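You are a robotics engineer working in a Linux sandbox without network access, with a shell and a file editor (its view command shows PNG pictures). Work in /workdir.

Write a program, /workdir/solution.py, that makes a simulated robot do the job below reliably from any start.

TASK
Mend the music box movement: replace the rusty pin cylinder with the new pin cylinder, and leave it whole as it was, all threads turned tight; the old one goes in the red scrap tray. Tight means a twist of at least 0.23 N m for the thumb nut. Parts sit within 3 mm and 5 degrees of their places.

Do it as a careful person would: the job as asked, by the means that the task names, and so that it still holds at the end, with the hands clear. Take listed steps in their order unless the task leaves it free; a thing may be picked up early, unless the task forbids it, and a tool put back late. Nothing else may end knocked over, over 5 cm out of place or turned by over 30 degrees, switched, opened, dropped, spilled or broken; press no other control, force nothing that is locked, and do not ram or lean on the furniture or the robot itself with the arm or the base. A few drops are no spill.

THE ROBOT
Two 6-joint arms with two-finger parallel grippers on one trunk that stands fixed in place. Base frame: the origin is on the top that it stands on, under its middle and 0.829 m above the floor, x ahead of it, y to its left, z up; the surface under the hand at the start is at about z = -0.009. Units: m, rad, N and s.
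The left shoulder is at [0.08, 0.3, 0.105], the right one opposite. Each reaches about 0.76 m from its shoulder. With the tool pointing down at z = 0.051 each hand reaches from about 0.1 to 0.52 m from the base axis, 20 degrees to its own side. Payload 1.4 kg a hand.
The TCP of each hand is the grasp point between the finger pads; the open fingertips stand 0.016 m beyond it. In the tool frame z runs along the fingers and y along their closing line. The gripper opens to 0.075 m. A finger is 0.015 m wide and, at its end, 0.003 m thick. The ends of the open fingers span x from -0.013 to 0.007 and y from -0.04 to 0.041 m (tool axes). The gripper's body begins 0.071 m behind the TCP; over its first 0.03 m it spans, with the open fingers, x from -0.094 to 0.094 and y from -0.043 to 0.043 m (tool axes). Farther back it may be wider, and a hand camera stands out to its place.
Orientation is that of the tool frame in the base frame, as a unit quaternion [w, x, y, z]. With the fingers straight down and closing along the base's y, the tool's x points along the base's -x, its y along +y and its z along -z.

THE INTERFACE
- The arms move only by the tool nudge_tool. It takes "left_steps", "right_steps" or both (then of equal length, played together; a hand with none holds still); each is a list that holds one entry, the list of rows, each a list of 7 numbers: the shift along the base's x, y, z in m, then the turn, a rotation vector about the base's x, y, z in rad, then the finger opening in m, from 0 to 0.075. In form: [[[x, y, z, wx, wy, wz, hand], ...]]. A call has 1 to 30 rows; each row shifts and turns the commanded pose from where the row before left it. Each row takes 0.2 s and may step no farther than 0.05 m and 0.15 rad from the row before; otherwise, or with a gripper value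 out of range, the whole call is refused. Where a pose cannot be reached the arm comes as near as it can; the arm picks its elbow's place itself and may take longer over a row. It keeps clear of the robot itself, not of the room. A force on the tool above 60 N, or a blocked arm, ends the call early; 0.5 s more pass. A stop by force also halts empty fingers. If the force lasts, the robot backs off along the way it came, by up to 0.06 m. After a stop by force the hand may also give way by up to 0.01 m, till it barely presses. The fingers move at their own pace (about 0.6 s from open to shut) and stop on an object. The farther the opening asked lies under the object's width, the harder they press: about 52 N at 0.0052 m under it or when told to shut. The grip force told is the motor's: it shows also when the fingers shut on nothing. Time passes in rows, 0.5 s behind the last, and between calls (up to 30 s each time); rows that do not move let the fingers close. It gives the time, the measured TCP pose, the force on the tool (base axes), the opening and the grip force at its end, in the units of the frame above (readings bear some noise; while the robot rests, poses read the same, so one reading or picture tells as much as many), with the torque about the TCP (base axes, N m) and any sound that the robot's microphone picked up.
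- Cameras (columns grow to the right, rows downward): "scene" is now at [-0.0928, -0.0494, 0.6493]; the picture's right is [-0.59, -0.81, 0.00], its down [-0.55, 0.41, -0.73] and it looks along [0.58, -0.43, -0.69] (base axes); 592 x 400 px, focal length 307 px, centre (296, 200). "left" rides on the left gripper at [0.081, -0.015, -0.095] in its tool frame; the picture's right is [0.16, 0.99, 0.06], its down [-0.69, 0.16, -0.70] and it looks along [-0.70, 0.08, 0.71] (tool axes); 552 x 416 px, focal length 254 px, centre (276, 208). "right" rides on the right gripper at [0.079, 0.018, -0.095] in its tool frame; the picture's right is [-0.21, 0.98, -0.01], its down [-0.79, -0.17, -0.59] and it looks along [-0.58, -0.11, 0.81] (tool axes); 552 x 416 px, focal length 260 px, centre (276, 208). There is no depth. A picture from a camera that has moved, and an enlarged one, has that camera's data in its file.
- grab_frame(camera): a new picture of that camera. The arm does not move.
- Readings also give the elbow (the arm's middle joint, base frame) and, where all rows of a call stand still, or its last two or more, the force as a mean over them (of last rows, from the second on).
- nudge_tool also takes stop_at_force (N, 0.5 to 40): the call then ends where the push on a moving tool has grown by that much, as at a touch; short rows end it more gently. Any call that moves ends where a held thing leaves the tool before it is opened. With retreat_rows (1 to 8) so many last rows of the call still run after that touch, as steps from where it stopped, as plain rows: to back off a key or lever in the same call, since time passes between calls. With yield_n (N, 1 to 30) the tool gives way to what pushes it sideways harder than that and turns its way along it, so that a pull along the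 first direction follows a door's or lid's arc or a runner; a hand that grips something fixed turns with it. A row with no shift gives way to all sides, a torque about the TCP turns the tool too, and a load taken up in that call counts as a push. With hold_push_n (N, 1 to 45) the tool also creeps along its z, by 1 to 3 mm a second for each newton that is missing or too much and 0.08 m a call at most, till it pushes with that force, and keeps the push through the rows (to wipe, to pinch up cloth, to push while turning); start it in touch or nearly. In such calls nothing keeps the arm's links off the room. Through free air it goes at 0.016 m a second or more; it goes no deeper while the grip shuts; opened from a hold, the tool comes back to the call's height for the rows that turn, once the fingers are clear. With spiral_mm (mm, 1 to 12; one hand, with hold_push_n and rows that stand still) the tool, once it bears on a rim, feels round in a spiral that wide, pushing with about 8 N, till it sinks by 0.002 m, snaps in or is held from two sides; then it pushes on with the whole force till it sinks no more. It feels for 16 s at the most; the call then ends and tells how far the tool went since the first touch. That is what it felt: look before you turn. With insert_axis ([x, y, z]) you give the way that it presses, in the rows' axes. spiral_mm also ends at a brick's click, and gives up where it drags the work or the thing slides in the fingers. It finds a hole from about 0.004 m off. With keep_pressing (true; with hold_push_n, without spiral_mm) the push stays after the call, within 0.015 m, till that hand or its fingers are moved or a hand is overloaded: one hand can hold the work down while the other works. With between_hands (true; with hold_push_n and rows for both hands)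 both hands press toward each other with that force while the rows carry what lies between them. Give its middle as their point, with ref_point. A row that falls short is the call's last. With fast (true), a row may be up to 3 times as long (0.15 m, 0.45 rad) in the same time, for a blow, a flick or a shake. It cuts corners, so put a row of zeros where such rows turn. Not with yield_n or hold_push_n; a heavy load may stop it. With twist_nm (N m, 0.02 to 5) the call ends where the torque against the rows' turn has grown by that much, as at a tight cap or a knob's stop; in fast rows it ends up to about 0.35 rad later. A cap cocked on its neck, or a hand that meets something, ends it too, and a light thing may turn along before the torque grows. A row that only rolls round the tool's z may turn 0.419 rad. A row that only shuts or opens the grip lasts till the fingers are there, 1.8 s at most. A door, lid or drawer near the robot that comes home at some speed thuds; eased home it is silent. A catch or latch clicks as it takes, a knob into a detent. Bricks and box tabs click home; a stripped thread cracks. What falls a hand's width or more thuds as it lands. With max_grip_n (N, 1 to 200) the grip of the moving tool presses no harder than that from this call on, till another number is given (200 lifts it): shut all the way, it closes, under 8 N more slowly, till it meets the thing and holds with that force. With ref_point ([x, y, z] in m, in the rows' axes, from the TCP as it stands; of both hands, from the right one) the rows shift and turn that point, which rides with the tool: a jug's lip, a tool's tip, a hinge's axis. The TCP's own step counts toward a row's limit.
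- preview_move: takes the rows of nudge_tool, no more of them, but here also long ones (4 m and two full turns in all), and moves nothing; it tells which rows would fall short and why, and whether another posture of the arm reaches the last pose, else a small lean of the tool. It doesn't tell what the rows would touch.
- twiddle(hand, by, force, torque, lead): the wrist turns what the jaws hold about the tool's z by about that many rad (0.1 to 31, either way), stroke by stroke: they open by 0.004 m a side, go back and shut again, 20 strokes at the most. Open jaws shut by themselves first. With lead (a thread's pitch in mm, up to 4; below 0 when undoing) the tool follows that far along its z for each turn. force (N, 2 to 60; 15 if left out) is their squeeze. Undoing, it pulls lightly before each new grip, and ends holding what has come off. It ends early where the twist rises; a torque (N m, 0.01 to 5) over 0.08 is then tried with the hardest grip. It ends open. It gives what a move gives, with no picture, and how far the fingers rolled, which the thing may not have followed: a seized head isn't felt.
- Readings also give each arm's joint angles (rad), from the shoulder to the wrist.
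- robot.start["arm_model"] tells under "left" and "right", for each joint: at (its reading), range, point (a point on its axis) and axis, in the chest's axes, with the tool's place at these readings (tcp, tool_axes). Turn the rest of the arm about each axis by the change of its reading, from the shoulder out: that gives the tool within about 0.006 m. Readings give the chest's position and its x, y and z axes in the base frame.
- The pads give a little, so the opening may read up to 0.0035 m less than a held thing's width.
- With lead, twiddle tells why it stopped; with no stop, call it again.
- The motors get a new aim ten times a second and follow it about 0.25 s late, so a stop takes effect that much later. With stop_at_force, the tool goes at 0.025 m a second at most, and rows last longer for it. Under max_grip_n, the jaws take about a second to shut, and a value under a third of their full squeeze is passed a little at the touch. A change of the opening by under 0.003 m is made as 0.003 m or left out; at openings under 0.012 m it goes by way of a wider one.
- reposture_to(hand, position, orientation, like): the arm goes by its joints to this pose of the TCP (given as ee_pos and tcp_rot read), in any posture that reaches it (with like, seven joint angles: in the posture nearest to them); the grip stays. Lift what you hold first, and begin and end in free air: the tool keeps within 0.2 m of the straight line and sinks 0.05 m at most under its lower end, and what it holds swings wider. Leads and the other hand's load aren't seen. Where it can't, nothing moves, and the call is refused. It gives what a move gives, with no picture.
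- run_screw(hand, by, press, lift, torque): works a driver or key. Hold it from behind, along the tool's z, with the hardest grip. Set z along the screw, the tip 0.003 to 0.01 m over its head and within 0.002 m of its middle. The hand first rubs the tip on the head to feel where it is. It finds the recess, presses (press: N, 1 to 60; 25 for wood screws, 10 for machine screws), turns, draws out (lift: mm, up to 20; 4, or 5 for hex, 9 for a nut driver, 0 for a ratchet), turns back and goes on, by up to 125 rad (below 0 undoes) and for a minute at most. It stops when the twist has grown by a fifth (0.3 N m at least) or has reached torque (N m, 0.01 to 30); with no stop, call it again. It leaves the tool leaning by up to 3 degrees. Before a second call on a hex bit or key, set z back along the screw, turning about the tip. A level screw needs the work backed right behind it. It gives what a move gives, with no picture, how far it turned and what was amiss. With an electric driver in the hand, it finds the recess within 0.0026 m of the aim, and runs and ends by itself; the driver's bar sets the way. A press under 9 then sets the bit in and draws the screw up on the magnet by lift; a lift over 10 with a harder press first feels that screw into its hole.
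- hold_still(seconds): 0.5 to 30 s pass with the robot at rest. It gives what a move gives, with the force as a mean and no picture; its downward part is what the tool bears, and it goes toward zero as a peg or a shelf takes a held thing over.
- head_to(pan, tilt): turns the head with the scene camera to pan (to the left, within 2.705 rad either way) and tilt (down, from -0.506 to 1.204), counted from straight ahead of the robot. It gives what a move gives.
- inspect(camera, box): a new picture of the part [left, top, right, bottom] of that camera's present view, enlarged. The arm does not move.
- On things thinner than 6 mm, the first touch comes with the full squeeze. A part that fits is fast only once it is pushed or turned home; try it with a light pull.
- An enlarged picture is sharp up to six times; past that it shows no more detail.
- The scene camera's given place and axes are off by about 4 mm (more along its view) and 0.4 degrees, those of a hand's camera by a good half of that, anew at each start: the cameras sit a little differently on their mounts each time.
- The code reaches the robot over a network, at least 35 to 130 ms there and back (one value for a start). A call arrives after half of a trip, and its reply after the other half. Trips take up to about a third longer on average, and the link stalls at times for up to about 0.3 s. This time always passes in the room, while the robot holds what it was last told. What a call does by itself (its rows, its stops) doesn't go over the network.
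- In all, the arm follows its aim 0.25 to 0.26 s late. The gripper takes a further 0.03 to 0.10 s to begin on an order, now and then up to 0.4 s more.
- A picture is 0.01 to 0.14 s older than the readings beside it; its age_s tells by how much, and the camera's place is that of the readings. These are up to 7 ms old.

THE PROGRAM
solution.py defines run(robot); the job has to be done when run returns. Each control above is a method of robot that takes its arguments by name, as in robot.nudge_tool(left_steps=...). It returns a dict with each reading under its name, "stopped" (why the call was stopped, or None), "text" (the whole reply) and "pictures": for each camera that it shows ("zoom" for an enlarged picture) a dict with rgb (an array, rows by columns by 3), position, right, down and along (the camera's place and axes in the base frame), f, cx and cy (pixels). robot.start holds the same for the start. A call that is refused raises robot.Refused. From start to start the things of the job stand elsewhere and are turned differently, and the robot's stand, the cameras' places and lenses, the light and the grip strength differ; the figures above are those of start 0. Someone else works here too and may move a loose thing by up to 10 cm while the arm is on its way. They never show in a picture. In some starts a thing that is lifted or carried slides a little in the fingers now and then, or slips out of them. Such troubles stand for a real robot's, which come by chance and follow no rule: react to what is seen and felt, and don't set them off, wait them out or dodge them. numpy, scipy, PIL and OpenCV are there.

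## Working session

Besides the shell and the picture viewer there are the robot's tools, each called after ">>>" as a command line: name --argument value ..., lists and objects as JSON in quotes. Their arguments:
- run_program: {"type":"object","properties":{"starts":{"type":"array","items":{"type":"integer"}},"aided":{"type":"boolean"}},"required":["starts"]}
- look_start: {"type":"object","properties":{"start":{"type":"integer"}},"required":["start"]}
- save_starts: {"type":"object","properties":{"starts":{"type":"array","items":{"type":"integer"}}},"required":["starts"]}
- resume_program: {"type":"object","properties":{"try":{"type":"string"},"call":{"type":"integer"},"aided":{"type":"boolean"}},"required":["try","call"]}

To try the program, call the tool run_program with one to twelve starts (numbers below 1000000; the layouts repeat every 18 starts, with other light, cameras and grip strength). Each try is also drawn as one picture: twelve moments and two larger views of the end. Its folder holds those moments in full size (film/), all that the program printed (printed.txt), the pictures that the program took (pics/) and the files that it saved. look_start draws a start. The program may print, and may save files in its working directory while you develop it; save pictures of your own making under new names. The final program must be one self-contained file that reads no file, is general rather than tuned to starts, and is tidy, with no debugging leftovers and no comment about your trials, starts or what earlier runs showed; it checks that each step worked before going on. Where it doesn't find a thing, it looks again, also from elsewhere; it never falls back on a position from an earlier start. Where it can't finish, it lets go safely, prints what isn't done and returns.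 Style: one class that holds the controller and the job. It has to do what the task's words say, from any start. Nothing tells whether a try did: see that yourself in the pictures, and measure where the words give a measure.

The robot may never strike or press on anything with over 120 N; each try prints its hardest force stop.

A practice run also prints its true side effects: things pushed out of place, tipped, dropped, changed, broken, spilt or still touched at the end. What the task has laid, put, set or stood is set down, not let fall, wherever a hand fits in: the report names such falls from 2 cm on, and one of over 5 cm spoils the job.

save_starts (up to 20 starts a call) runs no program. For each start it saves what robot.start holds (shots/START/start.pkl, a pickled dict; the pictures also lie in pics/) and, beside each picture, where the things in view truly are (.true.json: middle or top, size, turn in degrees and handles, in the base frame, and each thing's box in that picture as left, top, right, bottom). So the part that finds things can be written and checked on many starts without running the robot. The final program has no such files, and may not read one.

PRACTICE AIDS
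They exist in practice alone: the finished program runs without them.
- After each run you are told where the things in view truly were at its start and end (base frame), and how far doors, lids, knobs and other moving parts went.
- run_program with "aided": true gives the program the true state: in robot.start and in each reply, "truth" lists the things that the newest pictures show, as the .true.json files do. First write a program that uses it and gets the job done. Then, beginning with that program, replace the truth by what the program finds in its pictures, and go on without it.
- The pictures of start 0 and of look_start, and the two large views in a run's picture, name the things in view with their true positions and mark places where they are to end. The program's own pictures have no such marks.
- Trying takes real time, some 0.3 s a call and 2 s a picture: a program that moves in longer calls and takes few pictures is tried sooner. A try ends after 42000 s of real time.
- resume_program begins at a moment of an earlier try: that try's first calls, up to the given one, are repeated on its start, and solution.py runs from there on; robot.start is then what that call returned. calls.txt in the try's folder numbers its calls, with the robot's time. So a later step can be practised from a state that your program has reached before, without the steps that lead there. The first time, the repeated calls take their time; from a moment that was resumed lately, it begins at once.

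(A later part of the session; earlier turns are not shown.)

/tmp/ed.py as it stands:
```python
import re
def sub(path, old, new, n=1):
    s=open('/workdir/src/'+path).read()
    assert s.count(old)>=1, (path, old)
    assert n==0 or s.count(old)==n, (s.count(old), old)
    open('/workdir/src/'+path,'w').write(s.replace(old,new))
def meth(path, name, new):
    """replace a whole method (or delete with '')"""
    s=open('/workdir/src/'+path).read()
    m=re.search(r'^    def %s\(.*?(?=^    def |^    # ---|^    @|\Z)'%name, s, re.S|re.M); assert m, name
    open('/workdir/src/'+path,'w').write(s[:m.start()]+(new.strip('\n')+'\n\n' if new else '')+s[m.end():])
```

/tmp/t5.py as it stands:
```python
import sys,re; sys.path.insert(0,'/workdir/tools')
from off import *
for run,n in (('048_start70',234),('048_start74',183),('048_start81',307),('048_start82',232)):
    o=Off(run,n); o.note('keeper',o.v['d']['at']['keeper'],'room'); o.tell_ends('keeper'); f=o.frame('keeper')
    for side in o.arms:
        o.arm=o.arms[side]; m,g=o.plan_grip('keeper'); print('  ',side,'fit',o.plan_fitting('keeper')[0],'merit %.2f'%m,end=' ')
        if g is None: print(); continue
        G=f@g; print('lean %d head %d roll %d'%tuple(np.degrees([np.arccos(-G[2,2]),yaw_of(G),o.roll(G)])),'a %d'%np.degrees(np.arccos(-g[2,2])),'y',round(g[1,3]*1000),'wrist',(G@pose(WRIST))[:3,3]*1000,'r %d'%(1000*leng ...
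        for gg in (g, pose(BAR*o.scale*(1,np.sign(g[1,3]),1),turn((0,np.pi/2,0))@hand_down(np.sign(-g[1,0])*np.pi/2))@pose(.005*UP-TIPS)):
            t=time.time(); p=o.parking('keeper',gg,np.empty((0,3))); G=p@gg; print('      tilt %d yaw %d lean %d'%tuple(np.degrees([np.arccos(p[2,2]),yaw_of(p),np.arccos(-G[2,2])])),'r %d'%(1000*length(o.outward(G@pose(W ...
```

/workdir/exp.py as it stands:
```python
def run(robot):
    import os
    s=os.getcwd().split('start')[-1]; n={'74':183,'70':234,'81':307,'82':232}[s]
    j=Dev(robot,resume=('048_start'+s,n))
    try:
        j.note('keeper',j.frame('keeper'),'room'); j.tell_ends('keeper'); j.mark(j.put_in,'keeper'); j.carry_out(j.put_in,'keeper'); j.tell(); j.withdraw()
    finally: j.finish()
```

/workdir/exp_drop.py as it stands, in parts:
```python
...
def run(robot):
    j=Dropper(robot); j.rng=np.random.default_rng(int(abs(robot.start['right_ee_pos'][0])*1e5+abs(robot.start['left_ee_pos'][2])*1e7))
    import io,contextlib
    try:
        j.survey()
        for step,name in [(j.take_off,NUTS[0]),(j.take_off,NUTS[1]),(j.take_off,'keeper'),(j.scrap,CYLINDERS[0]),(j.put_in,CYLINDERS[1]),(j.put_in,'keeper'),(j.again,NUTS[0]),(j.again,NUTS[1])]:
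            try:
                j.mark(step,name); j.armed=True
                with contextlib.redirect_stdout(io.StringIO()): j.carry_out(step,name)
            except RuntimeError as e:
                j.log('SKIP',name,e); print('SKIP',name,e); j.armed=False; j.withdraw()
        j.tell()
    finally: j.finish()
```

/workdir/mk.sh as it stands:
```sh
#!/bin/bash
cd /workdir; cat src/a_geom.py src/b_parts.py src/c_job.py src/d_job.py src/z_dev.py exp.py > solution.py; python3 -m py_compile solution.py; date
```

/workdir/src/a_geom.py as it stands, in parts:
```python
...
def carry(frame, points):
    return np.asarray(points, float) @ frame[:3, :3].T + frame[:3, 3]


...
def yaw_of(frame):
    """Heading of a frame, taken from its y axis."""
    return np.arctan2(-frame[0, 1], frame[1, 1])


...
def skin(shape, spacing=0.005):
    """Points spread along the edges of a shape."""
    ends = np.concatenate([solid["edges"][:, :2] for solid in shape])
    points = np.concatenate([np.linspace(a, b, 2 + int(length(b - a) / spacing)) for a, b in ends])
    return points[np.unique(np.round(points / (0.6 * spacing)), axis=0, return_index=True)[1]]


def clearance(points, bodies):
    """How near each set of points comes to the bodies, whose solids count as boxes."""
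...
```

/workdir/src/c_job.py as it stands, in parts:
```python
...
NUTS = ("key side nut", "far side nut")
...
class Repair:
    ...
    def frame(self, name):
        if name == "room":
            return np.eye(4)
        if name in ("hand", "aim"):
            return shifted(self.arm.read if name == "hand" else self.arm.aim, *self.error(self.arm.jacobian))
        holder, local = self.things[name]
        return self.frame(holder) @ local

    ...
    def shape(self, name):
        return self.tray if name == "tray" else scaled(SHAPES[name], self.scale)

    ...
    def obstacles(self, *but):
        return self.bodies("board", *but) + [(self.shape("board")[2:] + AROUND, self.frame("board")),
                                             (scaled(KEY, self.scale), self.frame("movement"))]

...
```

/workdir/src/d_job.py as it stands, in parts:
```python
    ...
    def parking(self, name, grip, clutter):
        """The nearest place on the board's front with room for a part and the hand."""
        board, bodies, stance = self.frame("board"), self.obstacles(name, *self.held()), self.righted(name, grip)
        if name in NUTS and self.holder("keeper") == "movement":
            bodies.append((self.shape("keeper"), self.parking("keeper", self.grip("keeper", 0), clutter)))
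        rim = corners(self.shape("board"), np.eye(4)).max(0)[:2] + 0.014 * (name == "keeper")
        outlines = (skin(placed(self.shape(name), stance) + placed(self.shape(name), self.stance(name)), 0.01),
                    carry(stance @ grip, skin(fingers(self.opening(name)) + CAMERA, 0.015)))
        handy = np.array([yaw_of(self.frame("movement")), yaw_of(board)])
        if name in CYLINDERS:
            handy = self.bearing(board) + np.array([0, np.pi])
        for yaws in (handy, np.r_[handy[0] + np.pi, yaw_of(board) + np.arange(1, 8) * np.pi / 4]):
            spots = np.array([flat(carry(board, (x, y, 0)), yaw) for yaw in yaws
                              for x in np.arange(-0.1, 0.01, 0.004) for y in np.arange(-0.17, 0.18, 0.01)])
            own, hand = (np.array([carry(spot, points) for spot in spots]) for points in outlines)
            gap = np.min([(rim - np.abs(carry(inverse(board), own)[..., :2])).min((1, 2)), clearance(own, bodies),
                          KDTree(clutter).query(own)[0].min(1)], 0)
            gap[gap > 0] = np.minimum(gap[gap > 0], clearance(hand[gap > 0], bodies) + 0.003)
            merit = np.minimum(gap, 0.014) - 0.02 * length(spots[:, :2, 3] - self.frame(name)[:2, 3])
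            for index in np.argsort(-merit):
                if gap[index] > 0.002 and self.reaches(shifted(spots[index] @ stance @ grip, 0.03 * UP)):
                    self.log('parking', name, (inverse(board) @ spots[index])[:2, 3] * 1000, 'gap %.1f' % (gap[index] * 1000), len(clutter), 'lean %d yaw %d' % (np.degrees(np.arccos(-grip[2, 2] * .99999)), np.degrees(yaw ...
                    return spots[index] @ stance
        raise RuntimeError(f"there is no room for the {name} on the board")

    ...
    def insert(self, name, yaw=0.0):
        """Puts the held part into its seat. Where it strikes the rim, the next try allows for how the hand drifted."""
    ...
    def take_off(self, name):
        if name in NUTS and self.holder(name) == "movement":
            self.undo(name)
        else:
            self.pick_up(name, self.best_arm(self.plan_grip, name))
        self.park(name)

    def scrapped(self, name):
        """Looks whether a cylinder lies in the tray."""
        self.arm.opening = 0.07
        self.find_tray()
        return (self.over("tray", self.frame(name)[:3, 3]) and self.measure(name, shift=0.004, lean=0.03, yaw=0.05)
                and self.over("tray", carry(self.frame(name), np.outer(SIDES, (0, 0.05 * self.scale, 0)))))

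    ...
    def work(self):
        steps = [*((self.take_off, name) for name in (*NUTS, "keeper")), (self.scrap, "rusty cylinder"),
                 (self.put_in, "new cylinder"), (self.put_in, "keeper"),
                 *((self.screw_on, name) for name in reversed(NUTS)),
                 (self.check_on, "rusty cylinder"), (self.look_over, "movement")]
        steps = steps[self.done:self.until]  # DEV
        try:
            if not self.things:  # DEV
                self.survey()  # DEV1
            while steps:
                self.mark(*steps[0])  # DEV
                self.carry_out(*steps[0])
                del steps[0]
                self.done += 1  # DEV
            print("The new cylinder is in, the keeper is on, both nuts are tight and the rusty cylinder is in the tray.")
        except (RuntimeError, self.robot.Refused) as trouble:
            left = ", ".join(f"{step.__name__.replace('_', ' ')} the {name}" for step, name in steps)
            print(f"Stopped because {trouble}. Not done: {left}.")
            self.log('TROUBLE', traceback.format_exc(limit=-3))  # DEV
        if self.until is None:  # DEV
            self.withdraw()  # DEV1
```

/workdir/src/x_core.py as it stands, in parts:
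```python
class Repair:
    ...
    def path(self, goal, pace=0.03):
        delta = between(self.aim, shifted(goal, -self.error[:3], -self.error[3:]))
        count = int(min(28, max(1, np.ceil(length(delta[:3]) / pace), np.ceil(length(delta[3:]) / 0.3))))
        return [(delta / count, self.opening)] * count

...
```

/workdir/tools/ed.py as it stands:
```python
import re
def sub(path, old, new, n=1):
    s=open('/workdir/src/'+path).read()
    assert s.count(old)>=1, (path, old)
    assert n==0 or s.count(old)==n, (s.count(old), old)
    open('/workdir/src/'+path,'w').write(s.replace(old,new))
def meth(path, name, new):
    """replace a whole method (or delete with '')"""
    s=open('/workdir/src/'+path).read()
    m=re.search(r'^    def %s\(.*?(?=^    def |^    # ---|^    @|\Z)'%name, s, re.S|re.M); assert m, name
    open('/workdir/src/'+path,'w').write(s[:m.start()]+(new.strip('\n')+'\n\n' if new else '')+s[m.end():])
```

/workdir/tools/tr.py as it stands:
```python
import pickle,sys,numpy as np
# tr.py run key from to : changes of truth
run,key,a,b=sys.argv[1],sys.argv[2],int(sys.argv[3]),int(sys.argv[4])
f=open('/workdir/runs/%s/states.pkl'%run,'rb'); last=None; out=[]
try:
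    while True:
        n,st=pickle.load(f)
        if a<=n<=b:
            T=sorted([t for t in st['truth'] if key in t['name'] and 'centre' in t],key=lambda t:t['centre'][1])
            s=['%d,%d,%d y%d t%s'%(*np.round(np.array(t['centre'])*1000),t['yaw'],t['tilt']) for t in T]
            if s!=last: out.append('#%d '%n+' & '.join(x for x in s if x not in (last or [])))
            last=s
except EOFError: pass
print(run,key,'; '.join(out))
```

```bash
cd /workdir && python3 - <<'E'
import sys; sys.path.insert(0,'tools')
from ed import *
sub('d_job.py','''        for yaws in (handy, np.r_[handy[0] + np.pi, yaw_of(board) + np.arange(1, 8) * np.pi / 4]):
''','''        anyhow = np.r_[handy[0] + np.array([0, np.pi]), yaw_of(board) + np.arange(8) * np.pi / 4]
        for yaws, least in ((handy, 0.002), (anyhow, -0.01)):
''')
sub('d_job.py','''            gap[gap > 0] = np.minimum(gap[gap > 0], clearance(hand[gap > 0], bodies) + 0.003)
''','''            gap[gap > least] = np.minimum(gap[gap > least], clearance(hand[gap > least], bodies) + 0.003)
''')
sub('d_job.py','if gap[index] > 0.002 and','if gap[index] > least and')
sub('d_job.py','; self.gap = gap[index]','')
sub('d_job.py','''    def scrapped(self, name):
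''','''    def lay_aside(self, name):
        """Takes a part off, unless it has come to lie out of the way already."""
        if clearance(carry(self.frame(name), skin(self.shape(name))), self.obstacles(name, *NUTS)) < 0.003:
            self.take_off(name)

    def scrapped(self, name):
''')
sub('d_job.py','(self.take_off, name) for name in','(self.lay_aside, name) for name in')
E
python3 /tmp/t5.py | grep -v "ends\|left" | tail -10
```

```text
   right fit 0 merit 0.82 lean 46 head 89 roll 36 a 109 y -28 wrist [ 174.7 -150.8  161. ] r 188
parking keeper [-48.   0.] gap 0.2 0 lean 109 yaw 48
      tilt 81 yaw 48 lean 28 r 276 14.7s
parking keeper [-100.   10.] gap 2.5 0 lean 89 yaw 4
      tilt 61 yaw 4 lean 28 r 256 1.6s
   right fit 0 merit 0.55 lean 47 head 74 roll 11 a 130 y 27 wrist [168.6 -83.7 156.3] r 242
parking keeper [-80.  80.] gap 9.0 0 lean 129 yaw -172
      tilt 101 yaw -172 lean 28 r 139 14.4s
parking keeper [-28. 100.] gap 5.3 0 lean 89 yaw -167
      tilt 61 yaw -167 lean 28 r 183 14.5s
```

```bash
cd /workdir && sed -i 's/j.take_off/j.lay_aside/g' exp_keeper.py exp_drop.py && cp exp_keeper.py exp.py && ./mk.sh && cat > dk <<'E'
#!/bin/bash
for d in /workdir/runs/$1*; do s=$(basename $d); echo -n "--- $s"; /workdir/dl $s | grep -vE "^parking" | sed 's/LookupError: the /E:/; s/after call//; s/FOUND keeper/F/; s/TRUE beari/T/; s/keeper//g; s/===== 0/\n==/; s/DROP \([0-9]*\) \[[^]]*\]/D\1/; s/DROP  \([0-9]*\) \[[^]]*\]/D\1/; s/\(F [0-9]*\) \[[^]]*\]/\1/; s/is not where it was/gone/; s/slipped out of the fingers/slip/; s/fingers do not get round the/round/' | tr '\n' ' ' | sed 's/ ==/\n==/g' | tr -s ' ' | grep -v "side nut [0-9]* $" | cut -c1-${2:-330}; done
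E
chmod +x dk
```

```text
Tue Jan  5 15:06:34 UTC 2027
```

>>> run_program --starts '[70,81,82,85,86,87]' --aided true

```text
start 70: the program ran to its end; ended at 717 s after 352 calls; force stops 0; side effects: music keeper was dropped, not set down; picture: runs/050_start70/film.png
truly, at the start (base frame, m): new pin cylinder middle [0.42, -0.215, 0.025], turned -79.0 degrees; bearing keeper middle [0.387, -0.003, 0.058], turned -86.0 degrees; thumb nut middle [0.373, 0.057, 0.06], turned -60.0 degrees; thumb nut middle [0.383, -0.065, 0.059], turned 19.0 degrees; rusty pin cylinder middle [0.378, -0.004, 0.045], turned -86.0 degrees; red scrap tray top [0.328, -0.23, 0.007], turned -79.0 degrees; roller heater switch middle [0.415, 0.3, 0.023], turned to -0.0 degrees (shut 0.0, open 50.0); roller heater lid middle [0.469, 0.387, 0.097], turned to -0.0 degrees (shut 0.0, open 95.0); curling wand switch middle [0.366, -0.392, 0.04], turned to -0.0 degrees (shut 0.0, open 50.0); red scrap tray middle [0.328, -0.23, 0.01], turned -79.0 degrees; roller heater middle [0.47, 0.387, 0.03], turned -79.0 degrees; hair dryer switch middle [0.292, 0.401, 0.043], turned to -0.0 degrees (shut 0.0, open 50.0); wax heat dial middle [0.417, 0.147, 0.035], turned to 0.0 degrees (shut 0.0, open 140.0); wax warmer middle [0.503, 0.164, 0.033], turned -79.0 degrees; hair dryer middle [0.281, 0.366, 0.031], turned -79.0 degrees; rechargeable cell middle [0.497, -0.4, 0.004], turned -75.0 degrees
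truly, at the end (base frame, m): new pin cylinder middle [0.42, -0.215, 0.025], turned -79.0 degrees; bearing keeper middle [0.282, -0.012, 0.007], turned -74.0 degrees; thumb nut middle [0.236, -0.019, 0.009], turned 168.0 degrees; thumb nut middle [0.307, -0.12, 0.009], turned -62.0 degrees; rusty pin cylinder middle [0.379, -0.004, 0.045], turned -84.0 degrees; red scrap tray top [0.328, -0.23, 0.007], turned -79.0 degrees; roller heater switch middle [0.415, 0.3, 0.023], turned to -0.0 degrees (shut 0.0, open 50.0); hair dryer switch middle [0.292, 0.401, 0.043], turned to -0.0 degrees (shut 0.0, open 50.0); red scrap tray middle [0.328, -0.23, 0.01], turned -79.0 degrees; hair dryer middle [0.281, 0.366, 0.031], turned -79.0 degrees; curling wand switch middle [0.366, -0.392, 0.04], turned to -0.0 degrees (shut 0.0, open 50.0); roller heater lid middle [0.469, 0.387, 0.097], turned to -0.0 degrees (shut 0.0, open 95.0); hot roller middle [0.288, 0.459, 0.025], turned 101.0 degrees; wax heat dial middle [0.417, 0.147, 0.035], turned to 0.0 degrees (shut 0.0, open 140.0); roller heater middle [0.47, 0.387, 0.03], turned -79.0 degrees; curling wand middle [0.39, -0.489, 0.014], turned -79.0 degrees
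truly, parts that move: roller heater switch turns from 0 (shut) to 50 (open) degrees: -0 at the start, -0 to -0 on the way, -0 at the end; roller heater lid turns from 0 (shut) to 95 (open) degrees: -0 at the start, -0 to -0 on the way, -0 at the end; curling wand switch turns from 0 (shut) to 50 (open) degrees: -0 at the start, -0 to -0 on the way, -0 at the end; hair dryer switch turns from 0 (shut) to 50 (open) degrees: -0 at the start, -0 to -0 on the way, -0 at the end; wax heat dial turns from 0 (shut) to 140 (open) degrees: 0 at the start, 0 to 0 on the way, 0 at the end; nail lamp button slides from 0 (shut) to 3 (open) mm: -0 at the start, -0 to -0 on the way, -0 at the end; sprung minus contact slides from 0 (shut) to 4 (open) mm: -0 at the start, -0 to -0 on the way, -0 at the end
SKIP 5 keeper no hand can take the keeper

start 81: the program ran to its end; ended at 804 s after 424 calls; force stops 0; side effects: none; picture: runs/050_start81/film.png
truly, at the start (base frame, m): new pin cylinder middle [0.381, -0.374, 0.026], turned -86.0 degrees; bearing keeper middle [0.369, -0.173, 0.06], turned -86.0 degrees; thumb nut middle [0.356, -0.111, 0.063], turned -55.0 degrees; thumb nut middle [0.364, -0.237, 0.062], turned 139.0 degrees; rusty pin cylinder middle [0.36, -0.174, 0.046], turned -86.0 degrees; red scrap tray top [0.285, -0.378, 0.007], turned -86.0 degrees; hair dryer switch middle [0.326, 0.256, 0.043], turned to -0.0 degrees (shut 0.0, open 50.0); hot roller middle [0.33, 0.314, 0.025], turned 94.0 degrees; roller heater lid middle [0.501, 0.22, 0.097], turned to -0.0 degrees (shut 0.0, open 95.0); repair board middle [0.324, -0.258, 0.013], turned -86.0 degrees; cleaner start button middle [0.397, 0.409, 0.02], slid to -0.0 (shut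 0.0, open 0.003); hair dryer middle [0.312, 0.222, 0.031], turned -86.0 degrees; nail lamp button middle [0.556, -0.267, 0.104], slid to -0.0 (shut 0.0, open 0.003); roller heater middle [0.502, 0.22, 0.03], turned -86.0 degrees; music box movement middle [0.355, -0.174, 0.034], turned -86.0 degrees; hair dryer cord middle [0.539, 0.369, 0.051]
truly, at the end (base frame, m): new pin cylinder middle [0.381, -0.374, 0.026], turned -86.0 degrees; bearing keeper middle [0.37, -0.175, 0.06], turned -86.0 degrees; thumb nut middle [0.244, -0.173, 0.009], turned 0.0 degrees; thumb nut middle [0.288, -0.269, 0.009], turned 74.0 degrees; rusty pin cylinder middle [0.361, -0.174, 0.046], turned -86.0 degrees; red scrap tray top [0.285, -0.378, 0.007], turned -86.0 degrees; hair dryer switch middle [0.326, 0.256, 0.043], turned to -0.0 degrees (shut 0.0, open 50.0); hot roller middle [0.33, 0.314, 0.025], turned 94.0 degrees; roller heater lid middle [0.501, 0.22, 0.097], turned to -0.0 degrees (shut 0.0, open 95.0); cleaner start button middle [0.397, 0.409, 0.02], slid to -0.0 (shut 0.0, open 0.003); repair board middle [0.325, -0.258, 0.013], turned -86.0 degrees; hair dryer middle [0.312, 0.222, 0.031], turned -86.0 degrees; roller heater middle [0.502, 0.22, 0.03], turned -86.0 degrees; red scrap tray middle [0.285, -0.378, 0.011], turned -86.0 degrees; hair dryer cord middle [0.539, 0.369, 0.051]; music box movement middle [0.356, -0.175, 0.034], turned -86.0 degrees
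truly, parts that move: hair dryer switch turns from 0 (shut) to 50 (open) degrees: -0 at the start, -0 to -0 on the way, -0 at the end; roller heater lid turns from 0 (shut) to 95 (open) degrees: -0 at the start, -0 to -0 on the way, -0 at the end; cleaner start button slides from 0 (shut) to 3 (open) mm: -0 at the start, -0 to -0 on the way, -0 at the end; nail lamp button slides from 0 (shut) to 3 (open) mm: -0 at the start, -0 to -0 on the way, -0 at the end; ultrasonic cleaner lid turns from 0 (shut) to 100 (open) degrees: -0 at the start, -0 to -0 on the way, -0 at the end; wax heat dial turns from 0 (shut) to 140 (open) degrees: 0 at the start, 0 to 0 on the way, 0 at the end

start 82: the program ran to its end; ended at 932 s after 501 calls; force stops 0; side effects: none; picture: runs/050_start82/film.png
truly, at the start (base frame, m): new pin cylinder middle [0.391, -0.331, 0.03], turned -83.0 degrees; bearing keeper middle [0.377, -0.137, 0.065], turned -77.0 degrees; thumb nut middle [0.354, -0.076, 0.068], turned 161.0 degrees; thumb nut middle [0.382, -0.203, 0.066], turned -77.0 degrees; rusty pin cylinder middle [0.368, -0.139, 0.051], turned -77.0 degrees; red scrap tray top [0.292, -0.341, 0.011], turned -83.0 degrees; roller heater lid middle [0.473, 0.273, 0.1], turned to -0.0 degrees (shut 0.0, open 95.0); hair dryer switch middle [0.297, 0.299, 0.046], turned to -0.0 degrees (shut 0.0, open 50.0); roller heater middle [0.474, 0.273, 0.034], turned -83.0 degrees; roller heater switch middle [0.414, 0.19, 0.027], turned to -0.0 degrees (shut 0.0, open 50.0); hot roller middle [0.297, 0.356, 0.029], turned 97.0 degrees; repair board middle [0.326, -0.215, 0.016], turned -83.0 degrees; red scrap tray middle [0.292, -0.341, 0.015], turned -83.0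 degrees; hair dryer middle [0.284, 0.264, 0.034], turned -83.0 degrees; nail lamp button middle [0.557, -0.21, 0.108], slid to -0.0 (shut 0.0, open 0.003); hair dryer cord middle [0.502, 0.424, 0.054]
truly, at the end (base frame, m): new pin cylinder middle [0.391, -0.332, 0.03], turned -83.0 degrees; bearing keeper middle [0.376, -0.138, 0.065], turned -77.0 degrees; thumb nut middle [0.282, -0.235, 0.013], turned -131.0 degrees; thumb nut middle [0.255, -0.116, 0.013], turned -145.0 degrees; rusty pin cylinder middle [0.367, -0.14, 0.051], turned -77.0 degrees; red scrap tray top [0.292, -0.341, 0.011], turned -83.0 degrees; roller heater lid middle [0.473, 0.273, 0.1], turned to -0.0 degrees (shut 0.0, open 95.0); hair dryer switch middle [0.297, 0.299, 0.046], turned to -0.0 degrees (shut 0.0, open 50.0); roller heater middle [0.474, 0.273, 0.034], turned -83.0 degrees; red scrap tray middle [0.292, -0.341, 0.015], turned -83.0 degrees; roller heater switch middle [0.414, 0.19, 0.027], turned to -0.0 degrees (shut 0.0, open 50.0); hot roller middle [0.297, 0.356, 0.029], turned 97.0 degrees; repair board middle [0.326, -0.215, 0.016], turned -83.0 degrees; hair dryer middle [0.284, 0.264, 0.034], turned -83.0 degrees; hair dryer cord middle [0.502, 0.424, 0.054]; cleaner start button middle [0.358, 0.455, 0.024], slid to -0.0 (shut 0.0, open 0.003)
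truly, parts that move: roller heater lid turns from 0 (shut) to 95 (open) degrees: -0 at the start, -0 to -0 on the way, -0 at the end; hair dryer switch turns from 0 (shut) to 50 (open) degrees: -0 at the start, -0 to -0 on the way, -0 at the end; roller heater switch turns from 0 (shut) to 50 (open) degrees: -0 at the start, -0 to -0 on the way, -0 at the end; nail lamp button slides from 0 (shut) to 3 (open) mm: -0 at the start, -0 to -0 on the way, -0 at the end; cleaner start button slides from 0 (shut) to 3 (open) mm: -0 at the start, -0 to -0 on the way, -0 at the end; wax heat dial turns from 0 (shut) to 140 (open) degrees: 0 at the start, 0 to 0 on the way, 0 at the end

start 85: the program ran to its end; ended at 441 s after 231 calls; force stops 0; side effects: music bed was pushed out of place; music board was pushed out of place; picture: runs/050_start85/film.png
truly, at the start (base frame, m): new pin cylinder middle [0.299, -0.428, 0.024], turned -97.0 degrees; bearing keeper middle [0.326, -0.235, 0.056], turned -97.0 degrees; thumb nut middle [0.325, -0.173, 0.057], turned -97.0 degrees; thumb nut middle [0.31, -0.294, 0.058], turned 51.0 degrees; rusty pin cylinder middle [0.317, -0.234, 0.043], turned -97.0 degrees; hair dryer switch middle [0.371, 0.197, 0.042], turned to -0.0 degrees (shut 0.0, open 50.0); hot roller middle [0.386, 0.253, 0.024], turned 83.0 degrees; nail lamp button middle [0.493, -0.361, 0.103], slid to -0.0 (shut 0.0, open 0.003); hair dryer middle [0.35, 0.167, 0.03], turned -97.0 degrees; nail lamp middle [0.48, -0.304, 0.047], turned -97.0 degrees; music box movement middle [0.312, -0.233, 0.032], turned -97.0 degrees; cleaner start button middle [0.471, 0.332, 0.019], slid to -0.0 (shut 0.0, open 0.003); roller heater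 lid middle [0.535, 0.127, 0.096], turned to -0.0 degrees (shut 0.0, open 95.0); repair board middle [0.268, -0.307, 0.011], turned -97.0 degrees; roller heater switch middle [0.457, 0.062, 0.022], turned to -0.0 degrees (shut 0.0, open 50.0); roller heater middle [0.536, 0.127, 0.029], turned -97.0 degrees
truly, at the end (base frame, m): new pin cylinder middle [0.41, -0.45, 0.027], turned -78.0 degrees; bearing keeper middle [0.178, -0.398, -0.001], turned 119.0 degrees; thumb nut middle [0.231, -0.197, 0.004], turned 89.0 degrees; thumb nut middle [0.286, -0.237, 0.007], turned 63.0 degrees; rusty pin cylinder middle [0.308, -0.362, 0.043], turned 118.0 degrees; red scrap tray top [0.338, -0.477, 0.005], turned -152.0 degrees; hair dryer switch middle [0.371, 0.197, 0.042], turned to -0.0 degrees (shut 0.0, open 50.0); hot roller middle [0.386, 0.253, 0.024], turned 83.0 degrees; hair dryer middle [0.35, 0.167, 0.03], turned -97.0 degrees; music box movement middle [0.312, -0.359, 0.032], turned 118.0 degrees; repair board middle [0.348, -0.338, 0.011], turned -85.0 degrees; cleaner start button middle [0.471, 0.332, 0.019], slid to -0.0 (shut 0.0, open 0.003); roller heater lid middle [0.535, 0.127, 0.096], turned to -0.0 degrees (shut 0.0, open 95.0); roller heater switch middle [0.457, 0.062, 0.022], turned to -0.0 degrees (shut 0.0, open 50.0); roller heater middle [0.536, 0.127, 0.029], turned -97.0 degrees; ultrasonic cleaner lid middle [0.549, 0.373, 0.093], turned to -0.0 degrees (shut 0.0, open 100.0)
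truly, parts that move: hair dryer switch turns from 0 (shut) to 50 (open) degrees: -0 at the start, -0 to -0 on the way, -0 at the end; nail lamp button slides from 0 (shut) to 3 (open) mm: -0 at the start, -0 to -0 on the way, -0 at the end; cleaner start button slides from 0 (shut) to 3 (open) mm: -0 at the start, -0 to -0 on the way, -0 at the end; roller heater lid turns from 0 (shut) to 95 (open) degrees: -0 at the start, -0 to -0 on the way, -0 at the end; roller heater switch turns from 0 (shut) to 50 (open) degrees: -0 at the start, -0 to -0 on the way, -0 at the end; wax heat dial turns from 0 (shut) to 140 (open) degrees: 0 at the start, 0 to 0 on the way, 0 at the end; ultrasonic cleaner lid turns from 0 (shut) to 100 (open) degrees: -0 at the start, -0 to -0 on the way, -0 at the end; curling wand switch turns from 0 (shut) to 50 (open) degrees: -0 at the start, -0 to -0 on the way, -0 at the end
SKIP 3 keeper no hand can take the keeper

start 86: the program ran to its end; ended at 741 s after 400 calls; force stops 0; side effects: none; picture: runs/050_start86/film.png
truly, at the start (base frame, m): new pin cylinder middle [0.392, -0.378, 0.032], turned -86.0 degrees; bearing keeper middle [0.388, -0.157, 0.067], turned -88.0 degrees; thumb nut middle [0.377, -0.092, 0.068], turned -175.0 degrees; thumb nut middle [0.381, -0.223, 0.068], turned -88.0 degrees; rusty pin cylinder middle [0.379, -0.157, 0.052], turned -88.0 degrees; red scrap tray top [0.292, -0.381, 0.012], turned -86.0 degrees; hair dryer switch middle [0.34, 0.257, 0.047], turned to -0.0 degrees (shut 0.0, open 50.0); hot roller middle [0.344, 0.315, 0.03], turned 94.0 degrees; repair board middle [0.334, -0.257, 0.018], turned -86.0 degrees; roller heater lid middle [0.514, 0.22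, 0.101], turned to -0.0 degrees (shut 0.0, open 95.0); hair dryer middle [0.325, 0.223, 0.036], turned -86.0 degrees; cleaner start button middle [0.412, 0.409, 0.025], slid to -0.0 (shut 0.0, open 0.003); roller heater middle [0.515, 0.22, 0.035], turned -86.0 degrees; nail lamp button middle [0.565, -0.268, 0.109], slid to -0.0 (shut 0.0, open 0.003); music box movement middle [0.374, -0.157, 0.04], turned -88.0 degrees; red scrap tray middle [0.292, -0.381, 0.016], turned -86.0 degrees
truly, at the end (base frame, m): new pin cylinder middle [0.392, -0.378, 0.032], turned -86.0 degrees; bearing keeper middle [0.389, -0.158, 0.067], turned -88.0 degrees; thumb nut middle [0.255, -0.151, 0.014], turned 109.0 degrees; thumb nut middle [0.3, -0.277, 0.014], turned -145.0 degrees; rusty pin cylinder middle [0.38, -0.158, 0.052], turned -88.0 degrees; red scrap tray top [0.292, -0.381, 0.012], turned -86.0 degrees; hair dryer switch middle [0.34, 0.257, 0.047], turned to -0.0 degrees (shut 0.0, open 50.0); hot roller middle [0.344, 0.315, 0.03], turned 94.0 degrees; roller heater lid middle [0.514, 0.22, 0.101], turned to -0.0 degrees (shut 0.0, open 95.0); hair dryer middle [0.325, 0.223, 0.036], turned -86.0 degrees; repair board middle [0.335, -0.257, 0.018], turned -86.0 degrees; cleaner start button middle [0.412, 0.409, 0.025], slid to -0.0 (shut 0.0, open 0.003); red scrap tray middle [0.292, -0.381, 0.016], turned -86.0 degrees; roller heater middle [0.515, 0.22, 0.035], turned -86.0 degrees; hair dryer cord middle [0.554, 0.369, 0.055]; roller heater switch middle [0.449, 0.141, 0.028], turned to -0.0 degrees (shut 0.0, open 50.0)
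truly, parts that move: hair dryer switch turns from 0 (shut) to 50 (open) degrees: -0 at the start, -0 to -0 on the way, -0 at the end; roller heater lid turns from 0 (shut) to 95 (open) degrees: -0 at the start, -0 to -0 on the way, -0 at the end; cleaner start button slides from 0 (shut) to 3 (open) mm: -0 at the start, -0 to -0 on the way, -0 at the end; nail lamp button slides from 0 (shut) to 3 (open) mm: -0 at the start, -0 to -0 on the way, -0 at the end; wax heat dial turns from 0 (shut) to 140 (open) degrees: 0 at the start, 0 to 0 on the way, 0 at the end; roller heater switch turns from 0 (shut) to 50 (open) degrees: -0 at the start, -0 to -0 on the way, -0 at the end; curling wand switch turns from 0 (shut) to 50 (open) degrees: -0 at the start, -0 to -0 on the way, -0 at the end

start 87: the program ran to its end; ended at 368 s after 186 calls; force stops 0; side effects: music bed was pushed out of place; picture: runs/050_start87/film.png
truly, at the start (base frame, m): new pin cylinder middle [0.41, -0.32, 0.031], turned -79.0 degrees; bearing keeper middle [0.365, -0.144, 0.065], turned -76.0 degrees; thumb nut middle [0.341, -0.084, 0.068], turned 107.0 degrees; thumb nut middle [0.371, -0.209, 0.066], turned -76.0 degrees; rusty pin cylinder middle [0.356, -0.146, 0.051], turned -76.0 degrees; red scrap tray top [0.314, -0.336, 0.012], turned -79.0 degrees; roller heater lid middle [0.451, 0.287, 0.101], turned to -0.0 degrees (shut 0.0, open 95.0); roller heater middle [0.452, 0.288, 0.035], turned -79.0 degrees; roller heater switch middle [0.398, 0.2, 0.028], turned to -0.0 degrees (shut 0.0, open 50.0); red scrap tray middle [0.314, -0.336, 0.016], turned -79.0 degrees; hair dryer switch middle [0.273, 0.3, 0.047], turned to -0.0 degrees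 (shut 0.0, open 50.0); repair board middle [0.338, -0.21, 0.017], turned -79.0 degrees; hot roller middle [0.269, 0.358, 0.03], turned 101.0 degrees; hair dryer cord middle [0.47, 0.44, 0.055]; music box movement middle [0.351, -0.147, 0.04], turned -76.0 degrees; hair dryer middle [0.263, 0.265, 0.036], turned -79.0 degrees
truly, at the end (base frame, m): new pin cylinder middle [0.411, -0.32, 0.031], turned -79.0 degrees; bearing keeper middle [0.413, -0.076, 0.065], turned 15.0 degrees; thumb nut middle [0.342, -0.082, 0.042], turned -165.0 degrees; thumb nut middle [0.24, -0.057, 0.014], turned -128.0 degrees; rusty pin cylinder middle [0.416, -0.085, 0.051], turned 16.0 degrees; red scrap tray top [0.315, -0.337, 0.012], turned -79.0 degrees; roller heater lid middle [0.451, 0.287, 0.101], turned to -0.0 degrees (shut 0.0, open 95.0); roller heater middle [0.452, 0.288, 0.035], turned -79.0 degrees; red scrap tray middle [0.315, -0.337, 0.016], turned -79.0 degrees; roller heater switch middle [0.398, 0.2, 0.028], turned to -0.0 degrees (shut 0.0, open 50.0); hair dryer switch middle [0.273, 0.3, 0.047], turned to -0.0 degrees (shut 0.0, open 50.0); repair board middle [0.339, -0.21, 0.017], turned -79.0 degrees; hot roller middle [0.269, 0.358, 0.03], turned 101.0 degrees; hair dryer cord middle [0.47, 0.44, 0.055]; hair dryer middle [0.263, 0.265, 0.036], turned -79.0 degrees; cleaner start button middle [0.324, 0.461, 0.025], slid to -0.0 (shut 0.0, open 0.003)
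truly, parts that move: roller heater lid turns from 0 (shut) to 95 (open) degrees: -0 at the start, -0 to -0 on the way, -0 at the end; roller heater switch turns from 0 (shut) to 50 (open) degrees: -0 at the start, -0 to -0 on the way, -0 at the end; hair dryer switch turns from 0 (shut) to 50 (open) degrees: -0 at the start, -0 to -0 on the way, -0 at the end; nail lamp button slides from 0 (shut) to 3 (open) mm: -0 at the start, -0 to -0 on the way, -0 at the end; wax heat dial turns from 0 (shut) to 140 (open) degrees: 0 at the start, 0 to 0 on the way, 0 at the end; cleaner start button slides from 0 (shut) to 3 (open) mm: -0 at the start, -0 to -0 on the way, -0 at the end
SKIP 1 far side nut no hand can take the far side nut
```

```bash
cd /workdir && ./dk 050
```

```text
--- 050_start70
== lay_aside 200 D212 F 219 tilt 1 T [295 -19 12] y-77 t0; 
== put_in 219 D231 F 244 tilt 156 T [338 -12 27] y-86 t156; E: gone F 273 tilt 0 T [319 -124 12] y-179 t0; 
== lay_aside 297 D306 F 309 tilt 0 T [388 -3 58] y-85 t0; 
== put_in 327 D337 F 350 tilt 53 T [282 -12 7] y-74 t151; SKIP no hand can take the 
--- 050_start81
== lay_aside 156 D168 F 179 tilt 31 T [313 -173 41] y-92 t33; 
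== put_in 197 D206 F 213 tilt 0 T [267 -171 13] y-86 t0; 
== lay_aside 241 D251 F 258 tilt 0 T [265 -169 13] y-86 t0; 
== put_in 258 D268 F 283 tilt 156 T [320 -177 28] y-85 t156; E: gone F 316 tilt 3 T [284 -181 13] y94 t0; 
== lay_aside 347 D357 F 364 tilt 0 T [276 -173 13] y-88 t0; 
== put_in 364 D373 F 380 tilt 0 T [271 -176 13] y-88 t0; 
--- 050_start82
== lay_aside 160 D172 F 181 tilt 35 T [291 -151 28] y-72 t35; 
== put_in 200 D208 F 223 tilt 154 T [331 -153 33] y-74 t154; E: gone F 251 tilt 0 T [248 -135 17] y105 t0; 
== lay_aside 293 D304 F 329 tilt 45 T [376 -138 78] y-75 t46; E: gone F 353 tilt 0 T [271 -112 17] y-77 t0; 
== put_in 353 D363 F 370 tilt 0 T [268 -115 17] y-77 t0; 
== lay_aside 396 D405 F 414 tilt 31 T [292 -146 28] y-80 t31; 
== put_in 432 D440 F 447 tilt 0 T [271 -133 17] y-82 t0; 
--- 050_start85
== lay_aside key side nut 15 E:key side nut gone FOUND key side nut 106 [303 -299.3 36.1] tilt 0 TRUE thumb [336 -414 57] y117 t0; thumb [310 -299 29] y93 t0; 
== lay_aside far side nut 126 E:far side nut gone FOUND far side nut 212 [218.3 -197.1 10.4] tilt 44 TRUE thumb [231 -197 4] y89 t45; thumb [286 -237 7] y63 t0; 
== lay_aside 212 D220 F 229 tilt 28 T [178 -398 -1] y119 t151; 
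== put_in 229 SKIP no hand can take the 
--- 050_start86
== lay_aside 165 D174 F 177 tilt 0 T [390 -158 67] y-88 t0; 
== put_in 196 D204 F 211 tilt 0 T [278 -142 18] y-88 t0; 
== lay_aside 241 D250 F 253 tilt 0 T [390 -158 67] y-88 t0; 
== put_in 271 D279 F 294 tilt 30 T [300 -153 27] y-88 t30; 
== lay_aside 320 D328 F 335 tilt 0 T [295 -145 18] y-91 t0; 
== put_in 355 D364 F 371 tilt 0 T [289 -147 18] y-86 t0; 
--- 050_start87
== lay_aside far side nut 86 E:far side nut gone FOUND far side nut 184 [390.1 -107.8 32.7] tilt 115 TRUE thumb [342 -82 42] y-165 t90; thumb [240 -57 14] y-128 t0; SKIP far side nut no hand can take the far side nut 
```

```bash
cd /workdir && ./lgs 050_start85 12 30 130 | sed 's/ hand \[.*//'; echo ...; ./lgs 050_start85 66 84 130 | sed 's/ hand \[.*//'; python3 tools/tr.py 050_start85 nut 20 84 | sed 's/ & /\&/g' | tr ';' '\n' | awk 'NR%4==1' | tr '\n' ';' | cut -c1-700
```

```text
 #12 r=[-19.8 2.6 0] [0 0 1.8] n3 op60 -> [293.1 -231.8 117.5] [0.4 0.4 16.6] F [4 0 1] Mz 0.0 op 60.0 0 
#13 movement [0.3 -1.3 -1.7] [0.1 3.1 -1.1] S0.76
 #14 r=[-56.5 -177.1 0.3] [1.4 3.2 -53] n9 op60 -> [232.4 -407.2 114.8] [2.3 2.1 -36.4] F [-2 3 -1] Mz -0.02 op 60.0 0 
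#15 tray 6 [array([200  -414.6 -7.4 76.6 147.3])]
TRUE new p [299 -428 24] y-97 t0; beari [326 -235 56] y-97 t0; thumb [325 -173 57] y-97 t0; thumb [310 -294 58] y51 t0; rusty [317
===== 0 lay_aside key side nut after call 15
 #16 r=[77 118.1 -14.8] [-4.3 3.4 -74.8] n7 op37 -> [310.4 -290.9 102.9] [1.6 2.9 -111.3] F [4 -2 2] Mz 0.05 op 36.9 0 
#17 movement [1.2 -1.6 -0.6] [-0.3 -0.1 0.1] S0.68
key side [-0.3 -0.5 0.5] S0.81
 #18 r=[0.6 -1.5 -29.9] [-0.3 -0.1 0.1] n12 op37 -> [311.1 -292.4 71.1] [1 2.6 -111.3] F [0 0 0] Mz 0.03 op 36.9 0 
#19 key side [0.6 -0.3 0.1] S0.71
 #20 g200 r=[-25.1 -15.9 -39.6] [-5.5 8.8 0] n4 op0 -> [310.8 -294.4 67.6] [0.7 3.4 -111.6] F [-2 0 24] Mz -0.08 op 21.7 52 
 #21 r=[7.7 0.9 5.5] [8.6 1.7 45.1] n8 op0 -> [310.2 -292.8 69.8] [0.8 3.5 -66.7] F [-2 0 22] Mz -0.13 op 21.7 51 
 #22 r=[16.2 15.3 35.4] [5.1 -7 -1.3] n5 op37 -> [310.8 -291.6 72.8] [1.2 2.8 -66.9] F [1 -1 0] Mz -0.01 op 36.9 0 
 #23 r=[1.2 -0.3 -1.4] [-2.1 0.8 -45.8] n2 op37 -> [313.6 -291.6 70.9] [1.1 2.5 -111.6] F [4 -1 2] Mz 0.03 op 36.9 0 
#24 key side [-0.3 -0.7 0.2] S0.73
 #25 g40 r=[-12.2 -7.6 -19] [-2.6 4.2 0] n2 op0 -> [312.3 -292.5 70.4] [0.9 2.6 -112.3] F [2 1 11] Mz -0.02 op 22.0 36 
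 #26 r=[-1.5 7.6 0.4] [26.8 -1.1 222.2] n10 op0 -> [309.5 -298.1 70.1] [0.4 3.5 110.4] F [5 0 13] Mz -0.04 op 22.0 36 
 #27 r=[12.8 -0.8 19.4] [-12.1 -1.7 -223.2] n24 op37 -> [310 -292.6 72.3] [1.2 2.6 -112.3] F [-3 2 0] Mz -0.03 op 37.2 0 
#28 key side [-0.1 -0.7 0.4] S0.70
 #29 g40 r=[-12.1 -7.6 -19] [-2.6 4.2 0] n2 op0 -> [311 -293.2 71.7] [0.8 2.6 -112.3] F [-2 1 10] Mz 0.05 op 21.7 36 
 #30 r=[-1.5 7.6 0.4] [26.7 -1.2 222.2] n10 op0 -> [308.1 -296.8 70.9] [0.7 3.4 110.3] F [3 0 15] Mz -0.06 op 21.7 36 
...
 #66 r=[-1.5 7.7 0.3] [26.8 -1.4 222.2] n10 op0 -> [308.6 -298.7 75.8] [1.1 4.1 110.1] F [1 0 12] Mz -0.08 op 22.0 36 
 #67 r=[12.6 -0.4 18.9] [-12.1 -1.6 -223.2] n24 op37 -> [311.8 -293.6 77.6] [1.1 2.5 -112.3] F [-1 0 0] Mz -0.02 op 37.2 0 
#68 key side [0.1 0.2 0] S0.78
 #69 g40 r=[-11.8 -7.5 -19.1] [-2.6 4.3 0] n2 op0 -> [311.6 -294.8 76.8] [0.7 2.8 -112.3] F [0 0 12] Mz 0.01 op 21.7 35 
 #70 r=[-1.5 7.7 0.3] [26.8 -1.4 222.2] n10 op0 -> [308.8 -298.3 76] [0.9 4 110] F [-1 0 11] Mz -0.05 op 21.7 35 
 #71 r=[13.1 -0.5 18.7] [-12.1 -1.6 -223.2] n24 op37 -> [311.8 -294 77.3] [1 2.5 -112.3] F [-1 0 1] Mz 0.04 op 37.6 0 
#72 key side [-0.6 -0.1 -0.2] S0.77
 #73 g40 r=[-3.1 -2 1.8] [4.9 -1.8 111.6] n8 op0 -> [302.6 -296.4 79.7] [1.1 3.6 -2.6] F [-6 -1 -1] Mz -0.17 op 21.7 36 
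 #74 r=[1 -4.1 12.3] [5.1 -0.7 111.6] n8 op0 -> [284.3 -308.1 88.1] [-0.9 9 105.6] F [1 1 -2] Mz -0.63 op 21.7 36 
#75 movement [-10.8 -3.4 1.6] [0.6 -0.7 -0.1] S0.12
movement [-19.1 -35.1 -7.1] [2 -1.6 16.3] S0.14
#76 key side [2.4 -5.4 -0.4] [-0.6 -0.3 0] S0.76
 #77 r=[0 0 -4] [0 0 0] n1 op0 -> [308.4 -302.5 86.2] [-0.1 4 110.3] F [4 1 -1] Mz -0.02 op 21.7 36 
 #78 r=[0 0 -4] [0 0 0] n1 op0 -> [309.5 -301.9 83.4] [-0.1 3.7 110.5] F [2 -1 1] Mz -0.03 op 21.7 37 
 #79 r=[0 0 -4] [0 0 0] n1 op0 -> [309.1 -301.7 80.1] [0 3.6 110.5] F [3 1 1] Mz 0.01 op 21.7 36 
 #80 r=[0 0 -4] [0 0 0] n1 op0 -> [309.1 -302.1 77] [-0.1 3.5 110.5] F [3 0 0] Mz -0.02 op 21.7 37 
 #81 r=[0 0 -4] [0 0 0] n1 op0 -> [309.6 -301.9 73.4] [0 3.2 110.5] F [2 0 1] Mz -0.01 op 21.7 36 
 #82 r=[0 0 -4] [0 0 0] n1 op0 -> [309.9 -301.9 70.4] [0 3.1 110.5] F [1 -1 1] Mz -0.04 op 21.7 36 
 #83 r=[1.3 0.1 2.2] [-0.2 0.1 -0.5] n2 op37 -> [309.7 -301.7 70.6] [0 3.1 110.4] F [-1 -2 0] Mz 0.04 op 36.9 0 
 #84 r=[0.3 0.1 30] [0 0 0] n3 op37 -> [309.2 -301.8 95.7] [-0.1 3.7 110.3] F [0 0 -2] Mz 0.05 op 36.9 0 
050_start85 nut #20 309,-294,58 y51 t0&325,-173,57 y-97 t0; #26 310,-295,59 y-43 t0; #31 309,-295,60 y-177 t0; #42 309,-295,61 y130 t0; #49 325,-174,57 y-97 t0; #57 309,-295,63 y79 t0&325,-174,57 y-97 t0; #62 309,-296,64 y161 t0; #70 309,-296,64 y-112 t1; #75 341,-414,63 y118 t6; #79 310,-299,67 y93 t1; #83 310,-299,29 y93 t0;
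```

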